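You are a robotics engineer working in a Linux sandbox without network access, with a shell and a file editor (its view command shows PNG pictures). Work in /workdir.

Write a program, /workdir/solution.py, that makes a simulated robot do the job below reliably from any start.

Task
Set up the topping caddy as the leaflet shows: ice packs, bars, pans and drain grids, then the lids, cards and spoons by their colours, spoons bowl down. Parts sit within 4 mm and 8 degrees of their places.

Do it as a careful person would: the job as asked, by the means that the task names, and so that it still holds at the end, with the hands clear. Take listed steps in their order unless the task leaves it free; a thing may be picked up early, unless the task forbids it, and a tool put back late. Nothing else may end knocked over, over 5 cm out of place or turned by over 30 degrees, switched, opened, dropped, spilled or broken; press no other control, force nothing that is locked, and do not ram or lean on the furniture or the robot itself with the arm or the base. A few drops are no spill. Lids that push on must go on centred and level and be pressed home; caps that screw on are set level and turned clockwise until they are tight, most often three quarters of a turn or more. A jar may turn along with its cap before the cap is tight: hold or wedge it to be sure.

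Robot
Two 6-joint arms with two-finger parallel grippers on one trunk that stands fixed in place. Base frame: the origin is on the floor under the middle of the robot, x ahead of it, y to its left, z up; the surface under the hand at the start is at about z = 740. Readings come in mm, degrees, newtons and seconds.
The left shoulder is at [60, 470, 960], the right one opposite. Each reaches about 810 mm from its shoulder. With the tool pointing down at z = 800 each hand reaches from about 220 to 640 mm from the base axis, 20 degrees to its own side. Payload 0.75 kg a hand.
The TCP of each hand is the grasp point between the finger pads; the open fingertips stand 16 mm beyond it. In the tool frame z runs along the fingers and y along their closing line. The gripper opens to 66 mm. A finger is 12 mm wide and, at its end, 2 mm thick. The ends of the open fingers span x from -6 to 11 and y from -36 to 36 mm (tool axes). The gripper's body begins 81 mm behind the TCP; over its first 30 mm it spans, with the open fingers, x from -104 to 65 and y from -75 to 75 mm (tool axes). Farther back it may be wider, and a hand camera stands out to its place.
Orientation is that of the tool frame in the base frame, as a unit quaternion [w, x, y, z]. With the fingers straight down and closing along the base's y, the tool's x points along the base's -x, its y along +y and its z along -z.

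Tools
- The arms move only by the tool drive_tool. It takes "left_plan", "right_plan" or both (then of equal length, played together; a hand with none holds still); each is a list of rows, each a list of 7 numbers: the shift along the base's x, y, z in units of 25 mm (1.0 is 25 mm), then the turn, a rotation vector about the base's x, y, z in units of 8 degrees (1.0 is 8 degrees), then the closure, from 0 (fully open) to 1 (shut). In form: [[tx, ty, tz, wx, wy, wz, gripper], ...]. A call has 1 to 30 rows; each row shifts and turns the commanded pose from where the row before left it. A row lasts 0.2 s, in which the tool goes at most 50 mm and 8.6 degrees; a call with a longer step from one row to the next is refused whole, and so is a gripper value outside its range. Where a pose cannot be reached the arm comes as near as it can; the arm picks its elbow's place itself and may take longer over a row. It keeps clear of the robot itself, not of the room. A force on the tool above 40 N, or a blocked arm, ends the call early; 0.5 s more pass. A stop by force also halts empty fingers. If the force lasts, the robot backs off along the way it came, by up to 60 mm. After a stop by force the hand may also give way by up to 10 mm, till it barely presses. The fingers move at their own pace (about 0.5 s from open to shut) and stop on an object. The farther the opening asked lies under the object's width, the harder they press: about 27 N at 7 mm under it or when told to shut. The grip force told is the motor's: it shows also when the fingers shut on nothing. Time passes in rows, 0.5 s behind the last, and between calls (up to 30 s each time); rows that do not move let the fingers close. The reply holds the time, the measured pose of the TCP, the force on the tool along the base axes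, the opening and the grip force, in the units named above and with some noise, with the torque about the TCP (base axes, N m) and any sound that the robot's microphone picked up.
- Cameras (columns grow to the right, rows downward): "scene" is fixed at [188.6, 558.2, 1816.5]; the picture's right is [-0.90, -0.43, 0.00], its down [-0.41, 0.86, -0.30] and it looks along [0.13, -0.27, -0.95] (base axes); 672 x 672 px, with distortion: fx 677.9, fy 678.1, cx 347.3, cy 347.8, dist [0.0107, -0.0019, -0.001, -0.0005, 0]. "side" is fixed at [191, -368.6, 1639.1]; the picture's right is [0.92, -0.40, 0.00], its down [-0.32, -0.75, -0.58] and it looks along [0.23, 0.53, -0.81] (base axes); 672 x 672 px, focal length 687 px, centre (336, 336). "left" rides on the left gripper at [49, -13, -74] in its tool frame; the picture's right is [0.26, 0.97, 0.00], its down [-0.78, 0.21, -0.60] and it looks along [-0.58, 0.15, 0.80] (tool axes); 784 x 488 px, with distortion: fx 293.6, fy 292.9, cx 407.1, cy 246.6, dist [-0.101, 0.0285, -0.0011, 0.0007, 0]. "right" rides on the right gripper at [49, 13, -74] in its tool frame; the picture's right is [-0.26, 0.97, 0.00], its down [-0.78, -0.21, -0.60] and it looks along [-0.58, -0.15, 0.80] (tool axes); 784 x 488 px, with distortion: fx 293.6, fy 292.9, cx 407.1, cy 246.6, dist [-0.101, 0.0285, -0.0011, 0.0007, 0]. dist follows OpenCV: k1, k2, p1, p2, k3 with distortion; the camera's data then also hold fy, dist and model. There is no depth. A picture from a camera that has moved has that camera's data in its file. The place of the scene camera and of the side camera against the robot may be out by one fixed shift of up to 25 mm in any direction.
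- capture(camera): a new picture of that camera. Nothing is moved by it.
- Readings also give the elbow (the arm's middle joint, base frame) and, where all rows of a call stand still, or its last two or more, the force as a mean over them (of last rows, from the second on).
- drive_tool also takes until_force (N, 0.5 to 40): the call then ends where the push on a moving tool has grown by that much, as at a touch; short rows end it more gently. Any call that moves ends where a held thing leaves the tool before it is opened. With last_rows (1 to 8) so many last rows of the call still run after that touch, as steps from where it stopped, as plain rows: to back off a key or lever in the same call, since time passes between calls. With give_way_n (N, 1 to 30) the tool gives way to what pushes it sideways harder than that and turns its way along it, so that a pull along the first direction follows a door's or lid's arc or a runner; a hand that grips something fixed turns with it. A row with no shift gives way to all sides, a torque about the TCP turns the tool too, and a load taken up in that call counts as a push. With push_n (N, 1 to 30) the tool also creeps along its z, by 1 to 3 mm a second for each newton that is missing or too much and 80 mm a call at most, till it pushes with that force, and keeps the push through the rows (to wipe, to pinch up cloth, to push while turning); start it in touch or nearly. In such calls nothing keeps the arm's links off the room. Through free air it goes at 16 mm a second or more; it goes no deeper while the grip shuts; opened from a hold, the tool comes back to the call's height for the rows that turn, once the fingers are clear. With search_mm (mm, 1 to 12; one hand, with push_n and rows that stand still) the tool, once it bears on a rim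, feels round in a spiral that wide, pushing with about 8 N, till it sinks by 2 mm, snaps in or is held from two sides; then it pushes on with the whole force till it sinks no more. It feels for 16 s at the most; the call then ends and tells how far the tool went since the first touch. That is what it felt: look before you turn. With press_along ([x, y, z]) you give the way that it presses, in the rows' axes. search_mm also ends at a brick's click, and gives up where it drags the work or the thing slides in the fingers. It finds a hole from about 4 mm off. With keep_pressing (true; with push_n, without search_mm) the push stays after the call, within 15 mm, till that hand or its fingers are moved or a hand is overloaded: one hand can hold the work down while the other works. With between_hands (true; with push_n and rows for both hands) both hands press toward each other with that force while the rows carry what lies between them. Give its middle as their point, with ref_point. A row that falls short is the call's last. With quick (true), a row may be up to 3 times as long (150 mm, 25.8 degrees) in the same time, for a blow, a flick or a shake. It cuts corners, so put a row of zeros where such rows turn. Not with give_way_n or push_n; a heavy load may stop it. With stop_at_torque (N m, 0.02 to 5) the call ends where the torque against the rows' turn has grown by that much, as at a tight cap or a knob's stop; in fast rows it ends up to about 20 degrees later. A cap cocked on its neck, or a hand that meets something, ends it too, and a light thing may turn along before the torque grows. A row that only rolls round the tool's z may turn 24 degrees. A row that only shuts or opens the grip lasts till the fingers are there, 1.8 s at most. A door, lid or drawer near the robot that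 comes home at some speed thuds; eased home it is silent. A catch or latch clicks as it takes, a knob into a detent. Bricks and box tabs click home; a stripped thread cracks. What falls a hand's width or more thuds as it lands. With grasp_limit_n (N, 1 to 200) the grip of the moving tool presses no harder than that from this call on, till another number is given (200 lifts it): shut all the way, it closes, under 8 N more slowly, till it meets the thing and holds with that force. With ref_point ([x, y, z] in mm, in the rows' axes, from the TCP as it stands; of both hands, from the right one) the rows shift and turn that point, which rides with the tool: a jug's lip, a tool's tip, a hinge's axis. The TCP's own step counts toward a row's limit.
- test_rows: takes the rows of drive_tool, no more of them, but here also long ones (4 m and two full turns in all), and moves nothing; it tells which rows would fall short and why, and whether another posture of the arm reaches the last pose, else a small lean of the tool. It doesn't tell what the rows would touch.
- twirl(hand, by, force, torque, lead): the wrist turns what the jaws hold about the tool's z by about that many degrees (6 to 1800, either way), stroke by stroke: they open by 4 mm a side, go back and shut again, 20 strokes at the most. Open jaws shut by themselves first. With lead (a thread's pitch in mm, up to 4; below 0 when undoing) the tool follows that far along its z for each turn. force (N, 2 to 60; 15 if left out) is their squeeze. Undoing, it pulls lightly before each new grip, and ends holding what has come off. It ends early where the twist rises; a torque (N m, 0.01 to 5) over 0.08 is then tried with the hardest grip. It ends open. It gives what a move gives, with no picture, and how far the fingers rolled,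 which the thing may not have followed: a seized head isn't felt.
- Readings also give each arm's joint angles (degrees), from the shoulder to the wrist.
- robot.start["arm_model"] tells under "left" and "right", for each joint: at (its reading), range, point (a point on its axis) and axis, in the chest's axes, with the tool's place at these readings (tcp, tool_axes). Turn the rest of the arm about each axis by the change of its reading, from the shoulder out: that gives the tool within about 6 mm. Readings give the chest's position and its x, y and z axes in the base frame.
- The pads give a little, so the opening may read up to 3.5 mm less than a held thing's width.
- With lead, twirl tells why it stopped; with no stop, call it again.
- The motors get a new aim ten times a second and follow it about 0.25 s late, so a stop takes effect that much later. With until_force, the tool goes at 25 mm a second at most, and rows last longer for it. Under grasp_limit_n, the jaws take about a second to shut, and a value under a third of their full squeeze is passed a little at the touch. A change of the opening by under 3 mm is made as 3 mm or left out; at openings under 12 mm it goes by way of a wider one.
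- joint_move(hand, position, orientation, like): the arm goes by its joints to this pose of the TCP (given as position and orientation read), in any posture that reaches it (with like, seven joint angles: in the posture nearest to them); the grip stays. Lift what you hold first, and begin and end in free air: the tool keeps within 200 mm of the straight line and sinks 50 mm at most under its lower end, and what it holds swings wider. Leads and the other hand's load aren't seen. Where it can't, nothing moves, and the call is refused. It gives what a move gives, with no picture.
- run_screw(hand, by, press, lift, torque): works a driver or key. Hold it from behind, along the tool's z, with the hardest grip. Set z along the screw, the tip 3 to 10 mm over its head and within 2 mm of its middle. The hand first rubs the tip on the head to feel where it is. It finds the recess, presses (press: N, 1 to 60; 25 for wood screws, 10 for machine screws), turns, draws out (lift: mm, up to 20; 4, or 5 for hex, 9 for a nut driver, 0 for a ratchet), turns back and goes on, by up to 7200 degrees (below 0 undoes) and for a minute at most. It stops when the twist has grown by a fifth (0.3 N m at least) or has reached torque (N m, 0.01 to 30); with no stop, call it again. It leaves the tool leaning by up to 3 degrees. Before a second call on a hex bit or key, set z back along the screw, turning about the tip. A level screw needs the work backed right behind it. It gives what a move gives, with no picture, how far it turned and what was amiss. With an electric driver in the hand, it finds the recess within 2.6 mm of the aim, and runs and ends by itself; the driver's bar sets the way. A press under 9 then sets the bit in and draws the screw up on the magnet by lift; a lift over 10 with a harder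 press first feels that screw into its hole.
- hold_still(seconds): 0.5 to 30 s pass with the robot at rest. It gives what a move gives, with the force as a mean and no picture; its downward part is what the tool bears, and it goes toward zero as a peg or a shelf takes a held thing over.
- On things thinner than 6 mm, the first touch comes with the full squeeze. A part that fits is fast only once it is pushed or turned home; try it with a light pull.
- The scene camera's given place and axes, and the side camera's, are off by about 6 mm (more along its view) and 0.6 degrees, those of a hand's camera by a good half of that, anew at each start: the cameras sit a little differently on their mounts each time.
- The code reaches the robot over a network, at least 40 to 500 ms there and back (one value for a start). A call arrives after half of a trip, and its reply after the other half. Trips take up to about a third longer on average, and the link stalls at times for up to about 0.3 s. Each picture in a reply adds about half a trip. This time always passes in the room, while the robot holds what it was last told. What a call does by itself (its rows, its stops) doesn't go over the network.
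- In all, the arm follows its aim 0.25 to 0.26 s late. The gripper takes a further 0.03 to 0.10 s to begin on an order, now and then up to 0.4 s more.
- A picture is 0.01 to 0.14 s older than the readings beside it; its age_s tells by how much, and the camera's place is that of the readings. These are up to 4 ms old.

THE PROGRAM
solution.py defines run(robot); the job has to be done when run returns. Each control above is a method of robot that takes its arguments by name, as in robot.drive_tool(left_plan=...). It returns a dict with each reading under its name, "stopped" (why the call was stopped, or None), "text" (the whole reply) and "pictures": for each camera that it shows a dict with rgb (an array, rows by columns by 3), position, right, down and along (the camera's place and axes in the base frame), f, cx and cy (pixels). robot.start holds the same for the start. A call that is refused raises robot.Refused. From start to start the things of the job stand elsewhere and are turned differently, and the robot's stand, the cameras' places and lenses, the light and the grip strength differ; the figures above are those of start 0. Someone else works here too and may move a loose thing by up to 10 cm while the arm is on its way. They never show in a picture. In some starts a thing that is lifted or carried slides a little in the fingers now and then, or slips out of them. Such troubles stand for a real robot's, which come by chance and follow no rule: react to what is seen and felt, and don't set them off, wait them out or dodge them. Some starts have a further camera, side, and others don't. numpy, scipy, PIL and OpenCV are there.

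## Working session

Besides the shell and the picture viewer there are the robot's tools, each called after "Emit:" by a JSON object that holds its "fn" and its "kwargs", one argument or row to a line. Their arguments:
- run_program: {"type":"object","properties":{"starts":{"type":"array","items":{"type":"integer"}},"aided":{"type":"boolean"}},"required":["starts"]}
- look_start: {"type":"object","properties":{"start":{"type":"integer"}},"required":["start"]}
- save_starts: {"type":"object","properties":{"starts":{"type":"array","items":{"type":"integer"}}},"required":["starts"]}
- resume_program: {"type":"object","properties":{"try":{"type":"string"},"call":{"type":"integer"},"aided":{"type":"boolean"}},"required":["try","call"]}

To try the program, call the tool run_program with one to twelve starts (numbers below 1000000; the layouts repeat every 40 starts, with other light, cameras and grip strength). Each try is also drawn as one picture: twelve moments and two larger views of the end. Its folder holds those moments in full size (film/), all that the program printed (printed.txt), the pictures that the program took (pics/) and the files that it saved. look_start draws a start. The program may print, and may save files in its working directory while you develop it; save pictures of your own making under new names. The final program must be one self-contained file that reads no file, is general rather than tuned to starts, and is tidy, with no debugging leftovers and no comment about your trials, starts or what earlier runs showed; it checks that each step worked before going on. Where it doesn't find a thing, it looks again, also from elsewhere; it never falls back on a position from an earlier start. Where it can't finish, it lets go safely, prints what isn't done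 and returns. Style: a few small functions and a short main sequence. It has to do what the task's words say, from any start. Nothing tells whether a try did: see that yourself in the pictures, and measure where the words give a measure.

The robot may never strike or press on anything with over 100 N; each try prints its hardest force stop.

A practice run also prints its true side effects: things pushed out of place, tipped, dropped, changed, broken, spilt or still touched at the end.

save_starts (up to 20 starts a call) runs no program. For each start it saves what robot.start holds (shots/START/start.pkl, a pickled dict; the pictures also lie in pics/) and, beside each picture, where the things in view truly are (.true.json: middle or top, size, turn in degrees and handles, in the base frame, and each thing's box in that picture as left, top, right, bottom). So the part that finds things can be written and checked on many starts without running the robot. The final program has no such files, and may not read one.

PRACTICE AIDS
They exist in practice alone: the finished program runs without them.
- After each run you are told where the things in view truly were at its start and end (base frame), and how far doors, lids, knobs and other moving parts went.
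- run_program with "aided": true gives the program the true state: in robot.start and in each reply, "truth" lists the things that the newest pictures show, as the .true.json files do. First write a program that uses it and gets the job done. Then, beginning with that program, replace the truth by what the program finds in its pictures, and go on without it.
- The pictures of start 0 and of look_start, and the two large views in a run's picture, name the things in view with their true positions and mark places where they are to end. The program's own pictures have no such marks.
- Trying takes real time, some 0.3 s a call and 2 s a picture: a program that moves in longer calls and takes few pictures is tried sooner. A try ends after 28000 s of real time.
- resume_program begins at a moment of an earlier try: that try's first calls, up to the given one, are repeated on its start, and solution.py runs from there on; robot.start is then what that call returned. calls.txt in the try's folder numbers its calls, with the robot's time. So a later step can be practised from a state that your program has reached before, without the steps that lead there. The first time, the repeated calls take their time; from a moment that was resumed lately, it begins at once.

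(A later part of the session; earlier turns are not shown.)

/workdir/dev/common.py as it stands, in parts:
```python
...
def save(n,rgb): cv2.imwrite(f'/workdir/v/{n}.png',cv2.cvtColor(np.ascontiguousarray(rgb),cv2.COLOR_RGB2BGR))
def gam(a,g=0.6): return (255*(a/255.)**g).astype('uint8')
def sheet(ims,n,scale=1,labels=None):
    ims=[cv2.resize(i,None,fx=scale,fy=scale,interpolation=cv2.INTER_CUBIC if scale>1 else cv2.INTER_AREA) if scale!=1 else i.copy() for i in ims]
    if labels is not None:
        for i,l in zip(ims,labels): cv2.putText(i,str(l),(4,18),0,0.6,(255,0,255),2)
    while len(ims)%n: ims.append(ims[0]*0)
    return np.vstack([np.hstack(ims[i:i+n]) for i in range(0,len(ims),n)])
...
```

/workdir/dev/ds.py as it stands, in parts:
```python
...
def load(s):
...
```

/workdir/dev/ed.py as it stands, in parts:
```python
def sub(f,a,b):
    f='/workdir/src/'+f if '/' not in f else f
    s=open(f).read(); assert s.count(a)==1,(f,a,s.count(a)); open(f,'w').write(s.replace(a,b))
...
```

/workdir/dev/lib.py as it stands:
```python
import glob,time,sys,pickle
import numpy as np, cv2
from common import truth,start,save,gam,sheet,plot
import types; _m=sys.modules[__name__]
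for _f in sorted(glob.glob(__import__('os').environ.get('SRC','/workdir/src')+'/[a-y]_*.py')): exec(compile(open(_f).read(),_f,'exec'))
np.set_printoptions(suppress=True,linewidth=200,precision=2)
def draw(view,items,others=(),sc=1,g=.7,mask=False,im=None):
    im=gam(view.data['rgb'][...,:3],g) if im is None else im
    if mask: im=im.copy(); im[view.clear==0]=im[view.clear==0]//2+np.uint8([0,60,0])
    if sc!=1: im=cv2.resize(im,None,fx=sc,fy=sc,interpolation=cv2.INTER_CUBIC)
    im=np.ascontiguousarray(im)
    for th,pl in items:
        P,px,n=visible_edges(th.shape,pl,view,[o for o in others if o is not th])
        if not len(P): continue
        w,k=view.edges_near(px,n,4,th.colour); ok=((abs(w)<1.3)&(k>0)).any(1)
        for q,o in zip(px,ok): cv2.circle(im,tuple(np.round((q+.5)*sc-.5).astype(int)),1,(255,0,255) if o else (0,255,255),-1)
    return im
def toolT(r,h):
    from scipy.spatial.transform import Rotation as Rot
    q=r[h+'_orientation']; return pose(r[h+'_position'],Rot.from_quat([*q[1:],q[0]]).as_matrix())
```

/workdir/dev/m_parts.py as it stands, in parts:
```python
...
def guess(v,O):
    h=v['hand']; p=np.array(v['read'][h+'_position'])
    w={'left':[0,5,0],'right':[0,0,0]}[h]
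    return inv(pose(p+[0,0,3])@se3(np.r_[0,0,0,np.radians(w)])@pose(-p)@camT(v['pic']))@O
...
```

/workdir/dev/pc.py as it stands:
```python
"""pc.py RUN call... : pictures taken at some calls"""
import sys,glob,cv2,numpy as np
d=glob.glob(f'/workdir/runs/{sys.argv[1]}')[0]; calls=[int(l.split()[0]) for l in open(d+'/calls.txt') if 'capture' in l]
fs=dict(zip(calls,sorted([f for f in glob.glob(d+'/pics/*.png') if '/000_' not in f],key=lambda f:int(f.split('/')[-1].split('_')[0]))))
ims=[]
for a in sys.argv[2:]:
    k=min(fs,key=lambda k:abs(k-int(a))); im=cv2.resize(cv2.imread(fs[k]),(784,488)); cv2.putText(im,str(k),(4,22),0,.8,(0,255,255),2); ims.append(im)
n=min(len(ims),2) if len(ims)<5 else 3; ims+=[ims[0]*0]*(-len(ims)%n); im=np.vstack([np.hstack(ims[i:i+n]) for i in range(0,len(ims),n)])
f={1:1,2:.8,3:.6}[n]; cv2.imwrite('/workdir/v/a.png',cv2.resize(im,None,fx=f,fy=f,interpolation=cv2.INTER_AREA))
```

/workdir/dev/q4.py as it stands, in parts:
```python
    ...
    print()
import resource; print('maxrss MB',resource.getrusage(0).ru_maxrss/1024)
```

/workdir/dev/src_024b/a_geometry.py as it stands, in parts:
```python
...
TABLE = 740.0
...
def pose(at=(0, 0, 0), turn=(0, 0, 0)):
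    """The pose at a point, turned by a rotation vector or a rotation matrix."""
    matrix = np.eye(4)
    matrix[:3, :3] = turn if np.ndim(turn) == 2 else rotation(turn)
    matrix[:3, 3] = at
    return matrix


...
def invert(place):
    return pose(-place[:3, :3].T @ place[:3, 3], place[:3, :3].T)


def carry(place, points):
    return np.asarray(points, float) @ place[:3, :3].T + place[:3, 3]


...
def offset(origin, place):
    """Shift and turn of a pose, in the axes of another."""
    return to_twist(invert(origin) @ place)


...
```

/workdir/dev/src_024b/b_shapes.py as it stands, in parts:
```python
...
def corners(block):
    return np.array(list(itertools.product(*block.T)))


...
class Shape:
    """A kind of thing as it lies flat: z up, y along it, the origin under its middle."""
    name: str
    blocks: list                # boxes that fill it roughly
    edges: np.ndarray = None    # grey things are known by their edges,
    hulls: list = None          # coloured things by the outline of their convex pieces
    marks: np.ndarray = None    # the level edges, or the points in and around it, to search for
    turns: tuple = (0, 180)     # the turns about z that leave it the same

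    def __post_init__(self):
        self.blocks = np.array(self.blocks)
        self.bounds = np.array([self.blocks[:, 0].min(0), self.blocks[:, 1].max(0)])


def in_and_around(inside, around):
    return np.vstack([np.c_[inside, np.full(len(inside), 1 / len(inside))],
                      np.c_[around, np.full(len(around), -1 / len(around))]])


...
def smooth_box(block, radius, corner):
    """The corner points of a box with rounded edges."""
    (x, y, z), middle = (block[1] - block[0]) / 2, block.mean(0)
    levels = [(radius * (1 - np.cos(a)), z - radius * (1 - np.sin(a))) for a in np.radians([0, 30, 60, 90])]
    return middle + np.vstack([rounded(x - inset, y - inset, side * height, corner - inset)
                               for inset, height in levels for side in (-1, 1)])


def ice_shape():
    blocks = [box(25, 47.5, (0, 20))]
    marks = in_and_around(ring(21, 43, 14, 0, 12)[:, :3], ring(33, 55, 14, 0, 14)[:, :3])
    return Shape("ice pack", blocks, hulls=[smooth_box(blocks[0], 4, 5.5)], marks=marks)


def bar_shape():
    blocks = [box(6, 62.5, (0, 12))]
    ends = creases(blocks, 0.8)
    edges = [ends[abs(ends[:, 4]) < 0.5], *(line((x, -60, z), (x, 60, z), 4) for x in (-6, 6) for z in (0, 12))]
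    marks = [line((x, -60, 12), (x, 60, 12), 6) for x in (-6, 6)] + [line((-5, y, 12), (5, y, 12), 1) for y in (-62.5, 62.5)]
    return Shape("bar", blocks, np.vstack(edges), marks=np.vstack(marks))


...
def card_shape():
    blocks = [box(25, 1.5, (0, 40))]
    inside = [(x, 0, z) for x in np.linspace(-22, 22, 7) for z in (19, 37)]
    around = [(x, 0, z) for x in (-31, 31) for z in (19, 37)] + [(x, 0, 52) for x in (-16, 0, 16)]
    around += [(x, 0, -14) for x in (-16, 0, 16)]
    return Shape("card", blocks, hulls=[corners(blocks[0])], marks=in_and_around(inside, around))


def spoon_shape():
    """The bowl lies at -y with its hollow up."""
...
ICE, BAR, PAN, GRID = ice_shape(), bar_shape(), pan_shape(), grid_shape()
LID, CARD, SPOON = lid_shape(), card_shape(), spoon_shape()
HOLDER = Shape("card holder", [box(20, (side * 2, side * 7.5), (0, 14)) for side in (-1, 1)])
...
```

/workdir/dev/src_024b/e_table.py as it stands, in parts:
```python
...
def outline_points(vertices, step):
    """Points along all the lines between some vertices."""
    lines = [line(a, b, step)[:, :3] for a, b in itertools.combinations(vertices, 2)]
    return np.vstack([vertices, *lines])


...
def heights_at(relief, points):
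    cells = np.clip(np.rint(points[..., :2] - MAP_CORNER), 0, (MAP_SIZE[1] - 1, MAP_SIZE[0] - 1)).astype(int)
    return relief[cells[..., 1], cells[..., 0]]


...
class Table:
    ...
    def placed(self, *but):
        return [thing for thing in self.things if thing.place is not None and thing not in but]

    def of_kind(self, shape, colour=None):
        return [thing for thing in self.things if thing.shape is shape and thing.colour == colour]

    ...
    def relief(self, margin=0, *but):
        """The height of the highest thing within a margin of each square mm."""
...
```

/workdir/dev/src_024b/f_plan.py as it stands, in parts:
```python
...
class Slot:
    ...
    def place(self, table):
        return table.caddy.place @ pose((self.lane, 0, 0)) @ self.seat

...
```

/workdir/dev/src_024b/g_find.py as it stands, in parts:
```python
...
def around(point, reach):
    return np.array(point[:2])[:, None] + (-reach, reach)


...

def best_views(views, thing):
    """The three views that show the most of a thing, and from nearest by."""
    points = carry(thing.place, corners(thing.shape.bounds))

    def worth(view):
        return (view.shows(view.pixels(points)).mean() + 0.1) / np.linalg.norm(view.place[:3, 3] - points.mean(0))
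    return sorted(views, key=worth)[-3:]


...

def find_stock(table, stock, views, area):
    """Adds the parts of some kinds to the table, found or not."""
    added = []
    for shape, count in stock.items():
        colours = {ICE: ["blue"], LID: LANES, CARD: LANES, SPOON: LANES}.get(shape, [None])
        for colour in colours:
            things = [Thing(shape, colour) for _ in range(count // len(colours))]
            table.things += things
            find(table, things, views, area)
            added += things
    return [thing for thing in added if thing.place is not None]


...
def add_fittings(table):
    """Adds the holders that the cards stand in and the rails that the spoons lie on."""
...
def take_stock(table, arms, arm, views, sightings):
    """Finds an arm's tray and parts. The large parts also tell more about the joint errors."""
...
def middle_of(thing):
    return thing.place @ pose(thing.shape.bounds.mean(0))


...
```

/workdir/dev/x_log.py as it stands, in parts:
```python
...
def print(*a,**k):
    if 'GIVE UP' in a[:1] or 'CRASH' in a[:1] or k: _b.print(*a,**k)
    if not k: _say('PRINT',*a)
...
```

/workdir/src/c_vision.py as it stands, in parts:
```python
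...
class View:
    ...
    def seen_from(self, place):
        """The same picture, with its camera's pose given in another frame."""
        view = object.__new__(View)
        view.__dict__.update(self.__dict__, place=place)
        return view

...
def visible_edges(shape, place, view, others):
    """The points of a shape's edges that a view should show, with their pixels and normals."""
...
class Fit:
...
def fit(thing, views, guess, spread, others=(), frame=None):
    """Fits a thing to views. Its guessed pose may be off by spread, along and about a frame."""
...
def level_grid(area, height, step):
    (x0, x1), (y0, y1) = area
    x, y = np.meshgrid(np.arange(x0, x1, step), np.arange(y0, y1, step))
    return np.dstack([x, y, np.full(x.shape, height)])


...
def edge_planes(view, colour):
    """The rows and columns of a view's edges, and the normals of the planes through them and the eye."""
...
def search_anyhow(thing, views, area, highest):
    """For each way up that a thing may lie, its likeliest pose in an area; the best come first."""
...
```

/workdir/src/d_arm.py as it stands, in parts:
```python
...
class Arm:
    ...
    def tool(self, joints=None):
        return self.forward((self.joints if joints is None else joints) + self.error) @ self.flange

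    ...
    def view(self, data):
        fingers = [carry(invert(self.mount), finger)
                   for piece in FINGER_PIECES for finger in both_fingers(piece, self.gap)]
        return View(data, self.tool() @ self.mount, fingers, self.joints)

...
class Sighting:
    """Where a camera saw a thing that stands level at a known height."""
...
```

View /workdir/v/a.png

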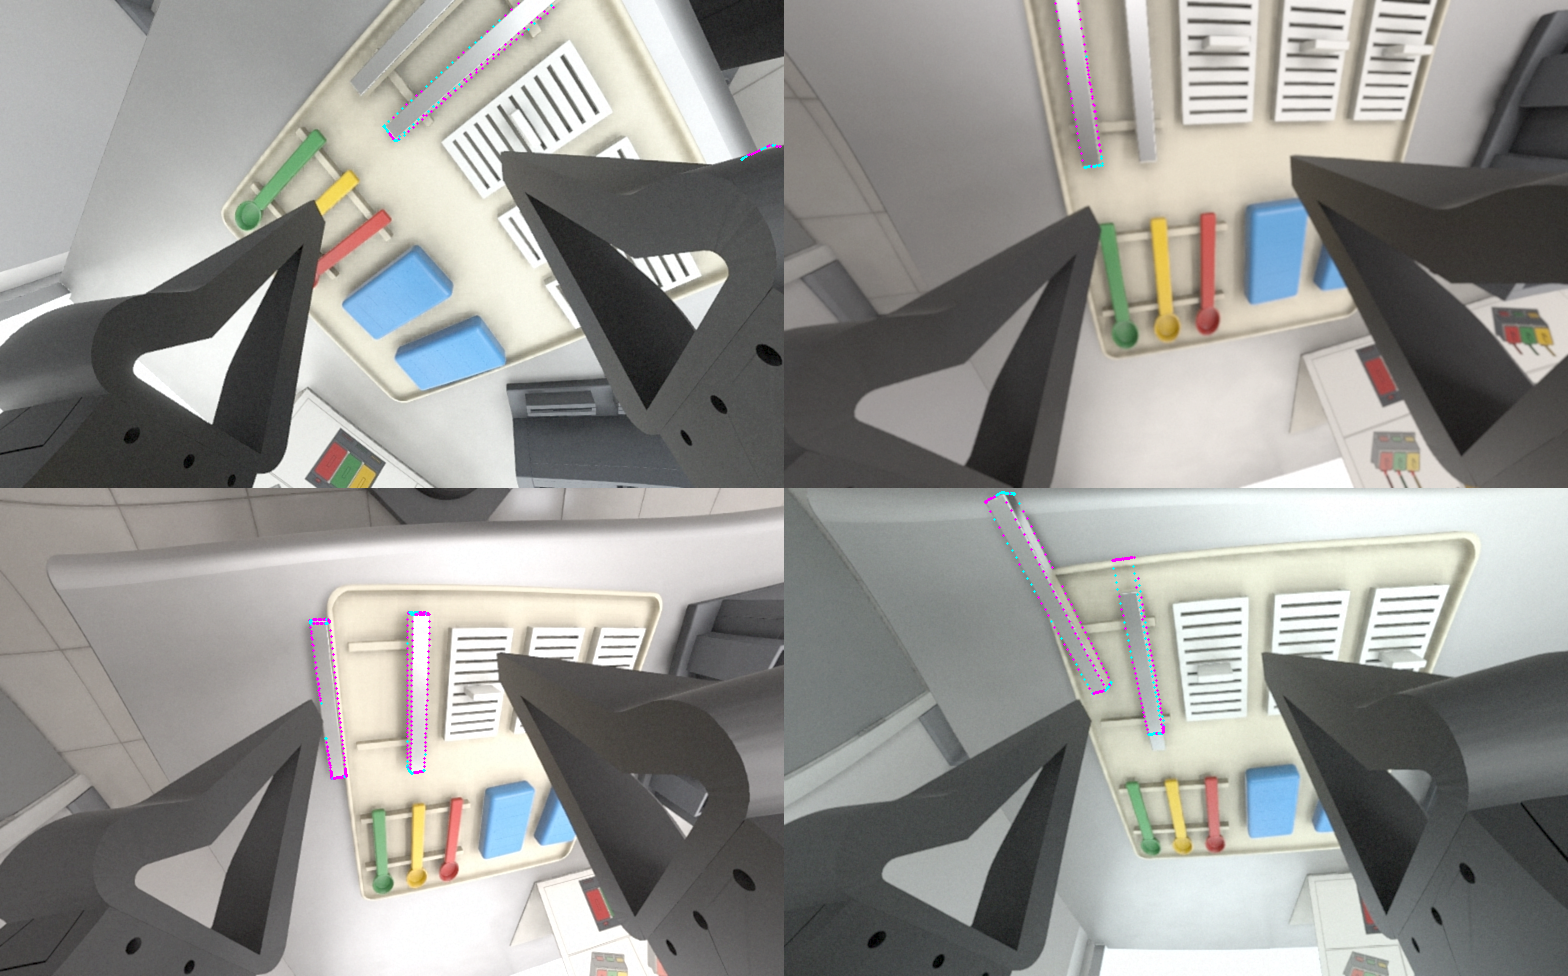

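```bash
cd /workdir/dev; cat > e2.py <<'EOF'
from ed import *
f='b_shapes.py'
sub(f,'''    turns: tuple = (0, 180)     # the turns about z that leave it the same
''','''    turns: tuple = (0, 180)     # the turns about z that leave it the same,
    rolls: tuple = (0,)         # and those about y that leave its outline the same
''')
sub(f,'''hulls=[smooth_box(blocks[0], 4, 5.5)], marks=marks)''','''hulls=[smooth_box(blocks[0], 4, 5.5)], marks=marks, rolls=(0, 180))''')
sub(f,'''np.vstack(edges), marks=np.vstack(marks))''','''np.vstack(edges), marks=np.vstack(marks), rolls=(0, 90, 180, 270))''')
sub(f,'''marks=in_and_around(inside, around))


def spoon''','''marks=in_and_around(inside, around), rolls=(0, 180))


def spoon''')
f='g_find.py'
sub(f,'''def find_stock(''','''def unexplained(table, view, colour):
    """The same picture, less the edges of the things whose places are known."""
    rest = view.seen_from(view.place)
    rest.clear = view.clear.copy()
    for thing in table.placed():
        if colour in (None, thing.colour) and thing.shape is not HOLDER:
            _, pixels, normals = visible_edges(thing.shape, thing.place, view, table.placed(thing))
            along = normals[:, ::-1] * (4, -4)
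            cv2.polylines(rest.clear, np.int32(np.stack([pixels - along, pixels + along], 1).round()), False, 0, 3)
    return rest


def gap_below(table, thing):
    """How far a thing is from resting on something; less than zero where it reaches into something."""
    points = carry(thing.place, np.vstack([outline_points(corners(block), 8) for block in thing.shape.blocks]))
    gaps = [points[:, 2].min() - TABLE]
    for other in table.placed():
        local = carry(invert(other.place), points)[:, None]
        gaps.append(np.maximum(other.shape.blocks[:, 0] - local, local - other.shape.blocks[:, 1]).max(2).min())
    return min(gaps)


def find_anyhow(table, thing, views, area):
    """The likeliest places of a thing that may have fallen over, or onto other things."""
    views = [unexplained(table, view, thing.colour) for view in views]
    highest = min(heights_at(table.relief(), level_grid(area, 0, 4)).max(), TABLE + 90)
    places = [place for _, place in search_anyhow(thing, views, area, highest)[:60]]
    for spread, most in (((4, 4, 4, 7, 7, 5), 15), ((3, 6, 3, 4, 6, 3), 15)):
        guesses = [replace(thing, place=place) for place in places]
        fits = [fit(guess, best_views(views, guess, 4), guess.place, spread, table.placed(), middle_of(guess)) for guess in guesses]
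        fits = sorted(fits, key=lambda found: -found.evidence)[:most]
        places = [found.place for found in fits]
    return fits


def find_stock(''')
sub(f,'''def best_views(views, thing):
    """The three views''','''def best_views(views, thing, count=3):
    """The views''')
sub(f,'key=worth)[-3:]','key=worth)[-count:]')
EOF
python e2.py; cat > q6.py <<'EOF'
"""pretend that things are lost in survey data"""
from ds import *
import lib
for s in map(int,sys.argv[1:]):
    T,arms,V,D,S=load(s); sig=[]
    for a,j,ic,cert in S:
        v=object.__new__(View); v.joints=j; v.place=pose(); sig.append(Sighting(a,v,T.caddy,TABLE,Fit(ic,1,1,cert)))
    for a in arms: take_stock(T,arms,a,V[a.side],sig)
    add_fittings(T); rng=np.random.default_rng(s)
    for sh in(ICE,BAR,PAN,GRID,LID,CARD,SPOON):
        c=[t for t in T.placed() if t.shape is sh]; t=c[rng.integers(len(c))]; a=arms[sh in(ICE,BAR,GRID,SPOON)]
        vs=[v.seen_from(a.tool(v.joints)@a.mount) for v in V[a.side]][:6]; p=t.place; m=middle_of(t); t.place=None; t0=time.time()
        F=find_anyhow(T,t,vs,around(m[:3,3]+rng.normal(size=3)*30,130))
        print(s,t,'%.0fs'%(time.time()-t0))
        seen=[]
        for f in F:
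            o=offset(m,middle_of(replace(t,place=f.place))); key=np.r_[o[:3],f.place[2,:3]*60]
            if any(np.linalg.norm(key-k)<7 for k in seen): continue
            seen.append(key)
            if len(seen)<4: print('     ev %.0f sup %.2f gap %.1f'%(f.evidence,f.support,gap_below(T,replace(t,place=f.place))),o[:3].round(0),'up',f.place[2,:3].round(1))
        t.place=p
import resource; print('maxrss MB',resource.getrusage(0).ru_maxrss/1024)
EOF
(timeout 560 python q6.py 53 > /tmp/a.txt 2>&1 &); timeout 560 python q6.py 65; sleep 15; cat /tmp/a.txt
```

```text
65 blue ice pack 15s
     ev 151 sup 0.97 gap -0.9 [-0.  1.  0.] up [-0.  0. -1.]
     ev 151 sup 0.97 gap -0.9 [-0.  1.  0.] up [-0. -0.  1.]
     ev 70 sup 0.75 gap -5.9 [ 1. -0. -2.] up [-0.2 -0.1  1. ]
65 bar 15s
     ev 18 sup 0.62 gap -4.7 [ 30. -49. -10.] up [-1.   0.1  0.3]
     ev 15 sup 0.52 gap -2.9 [ -5. -32.  -4.] up [ 0.5 -0.  -0.9]
     ev 15 sup 0.57 gap -5.1 [ 30. -49.  -9.] up [ 1.  -0.1  0.3]
65 pan 20s
     ev 313 sup 0.77 gap 0.2 [-0. -0.  1.] up [ 0. -0.  1.]
     ev 106 sup 0.76 gap 23.7 [-0.  0. 37.] up [-0. -0. -1.]
     ev 99 sup 0.74 gap 16.5 [ 1. -0. 31.] up [ 0.2 -0.  -1. ]
65 drain grid 18s
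     ev 251 sup 0.79 gap 0.8 [-0. -8.  1.] up [0. 0. 1.]
     ev 248 sup 0.92 gap -0.2 [ 0. -0. -0.] up [-0. -0.  1.]
     ev 206 sup 0.79 gap -3.8 [  30. -109.   14.] up [-0.9  0.1  0.5]
65 yellow lid 18s
     ev 189 sup 0.99 gap -1.4 [-0. -0. -1.] up [-0.  0.  1.]
65 red card 12s
     ev 64 sup 0.90 gap -0.1 [ 0. -0. -1.] up [-0.  0. -1.]
     ev 64 sup 0.90 gap -0.1 [ 0. -0. -1.] up [0. 0. 1.]
     ev 38 sup 0.77 gap -6.2 [-4.  0. -5.] up [-1.  0. -0.]
65 red spoon 18s
     ev 196 sup 0.98 gap -0.4 [0. 0. 0.] up [0. 0. 1.]
     ev 194 sup 0.98 gap 2.1 [ 0. -1.  2.] up [ 0. -0. -1.]
maxrss MB 273.12890625
53 blue ice pack 15s
     ev 174 sup 0.97 gap 0.3 [-1.  0.  1.] up [-0. -0.  1.]
     ev 174 sup 0.97 gap 0.3 [-1.  0.  1.] up [ 0. -0. -1.]
53 bar 15s
     ev 86 sup 0.72 gap -0.7 [ 0. -0.  0.] up [-0.2 -0.  -1. ]
     ev 86 sup 0.72 gap -0.7 [ 0. -0.  0.] up [ 0.2  0.  -1. ]
     ev 86 sup 0.72 gap -0.7 [ 0. -0.  0.] up [-0.2  0.   1. ]
53 pan 21s
     ev 241 sup 0.82 gap -0.6 [-0. -0. -0.] up [-0.  0.  1.]
     ev 85 sup 0.75 gap 5.8 [-4. -1. 21.] up [-0.3 -0.  -0.9]
     ev 85 sup 0.75 gap 5.7 [-4. -1. 21.] up [ 0.3  0.  -0.9]
53 drain grid 17s
     ev 368 sup 0.92 gap -0.5 [-0.  0. -0.] up [ 0. -0.  1.]
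     ev 81 sup 0.64 gap -1.6 [-0.  1. 19.] up [ 0.1  0.8 -0.6]
53 green lid 19s
     ev 158 sup 1.00 gap -1.1 [ 0. -0. -1.] up [0. 0. 1.]
     ev 103 sup 0.87 gap -10.9 [  0.  -0. -14.] up [-0.  0. -1.]
53 yellow card 13s
     ev 69 sup 0.93 gap -1.6 [ 0. -0. -0.] up [ 0. -0. -1.]
     ev 69 sup 0.93 gap -1.4 [ 0. -0. -0.] up [-0. -0.  1.]
     ev 36 sup 0.77 gap -7.3 [-5. -9. -5.] up [-0.9  0.3  0. ]
53 yellow spoon 17s
     ev 193 sup 0.95 gap -0.0 [0. 1. 1.] up [0. 0. 1.]
     ev 183 sup 0.93 gap 0.5 [ 0. -0.  3.] up [ 0.2 -0.  -1. ]
     ev 179 sup 0.92 gap 2.1 [ 0. -0.  3.] up [ 0. -0. -1.]
maxrss MB 277.23046875
```

```bash
cd /workdir/dev; cat > q7.py <<'EOF'
from ds import *
import lib
s=int(sys.argv[1]); k=int(sys.argv[2])
T,arms,V,D,S=load(s); sig=[]
for a,j,ic,cert in S:
    v=object.__new__(View); v.joints=j; v.place=pose(); sig.append(Sighting(a,v,T.caddy,TABLE,Fit(ic,1,1,cert)))
for a in arms: take_stock(T,arms,a,V[a.side],sig)
add_fittings(T); a=arms[1]; t=T.of_kind(BAR)[k]
vs=[v.seen_from(a.tool(v.joints)@a.mount) for v in V[a.side]][:6]; p=t.place; t.place=None; ims=[]
for v in vs:
    u=unexplained(T,v,None); im=gam(v.rgb,.8).copy(); im[u.clear==0]//=2; r,c,n=edge_planes(u,None); im[r,c]=(255,0,0); ims.append(im)
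save('a',sheet(ims[:2]+ims[4:],2))
EOF
timeout 300 python q7.py 65 0
```

```text
(no output)
```

View /workdir/v/a.png

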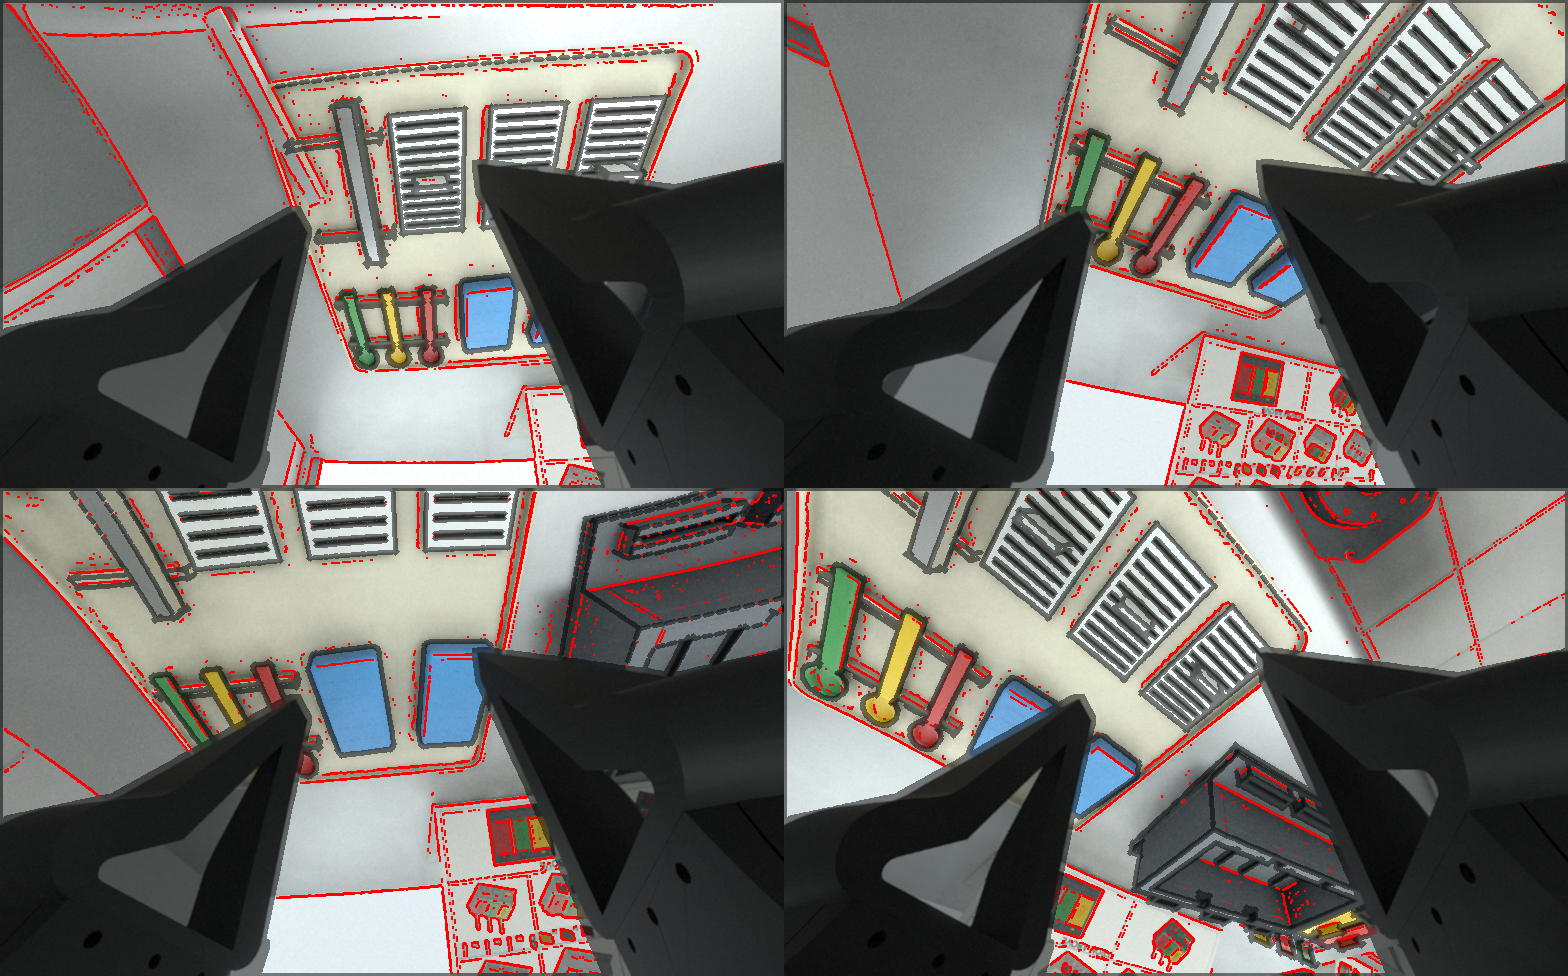

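```bash
cd /workdir/dev; grep -n -E "FILL.*card|pick|fit#.*card" ../runs/024_start8/log.txt | awk '/FILL.*card/{f=1} f' | cut -c1-110 | sed -n '1,8p;30,44p'
```

```text
1262:1216 1793 c687  FILL yellow card -76.0
1265:1216 1793 c687  pick 
1268:1222 1805 c691    fit#501 yellow card pic [689, 691] sup 0.87 n 119 [ 0.7 -0.2  1.4  0.1  0.2 -0.5]
1269:1222 1805 c691    fit#502 yellow card pic [689, 691] sup 0.89 n 119 [ 0.7 -0.2  1.5  0.   0.4 -0.5]
1270:1222 1805 c691    fit#503 yellow card pic [691] sup 0.93 n 56 [-0.4 -0.   0.  -0.  -0.  -0.2]
1278:1229 1819 c698    fit#504 yellow card pic [698] sup 0.92 n 62 [ 0.1 -0.   0.   0.1  0.5  0.2]
1279:1229 1819 c698    fit#505 yellow card pic [698] sup 0.92 n 62 [ 0.  -0.   0.4  0.1  0.7  0.1]
1284:1233 1825 c700    fit#506 yellow card pic [700] sup 0.90 n 62 [ 0.6 -0.3  0.2  0.4 -0.9  0.2]
1372:1307 1944 c746    fit#530 green card pic [746] sup 1.00 n 53 [ 0.2 -0.1 -0.8  0.5  5.6 -0.1]
1381:1318 1962 c753      fit#532 green card pic [753] sup 0.96 n 28 [-0.   0.2  0.   0.1  0.8 -0.4]
1382:1318 1962 c753      fit#533 green card pic [753] sup 0.96 n 27 [ 0.1  0.2 -0.1  0.1  1.7 -0.7]
1392:1326 1976 c759      fit#536 green card pic [757, 759] sup 0.96 n 113 [ 0.3 -0.1  0.8  1.3  0.2 -0.2]
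1393:1326 1976 c759      fit#537 green card pic [757, 759] sup 0.95 n 113 [ 0.4 -1.4  0.6 -2.7  0.  -0.1]
1396:1326 1976 c759  FILL red card 76.0
1399:1326 1976 c759  pick 
1402:1332 1988 c763    fit#538 red card pic [761, 763] sup 0.00 n 104 [0. 0. 0. 0. 0. 0.]
1403:1332 1988 c763    fit#539 red card pic [761, 763] sup 0.22 n 102 [ 0.6  4.7 -2.1 -5.7  0.5 -0.3]
1405:1335 1992 c765    fit#540 red card pic [761, 763, 765] sup 0.00 n 150 [-0.2  0.3  0.   0.   0.   0.2]
1406:1335 1992 c765    fit#541 red card pic [761, 763, 765] sup 0.24 n 152 [ -0.1   2.4 -12.6  -5.1   4.5  -1.
1408:1338 1999 c767    fit#542 red card pic [761, 763, 765, 767] sup 0.00 n 214 [-0.2  0.3  0.   0.   0.   0.2
1409:1338 1999 c767    fit#543 red card pic [761, 763, 765, 767] sup 0.27 n 165 [ -5.1   4.2 -11.4   0.8  10.1
```

```bash
cd /workdir/dev; python pc.py 024_start8 689 691 761 763
```

```text
(no output)
```

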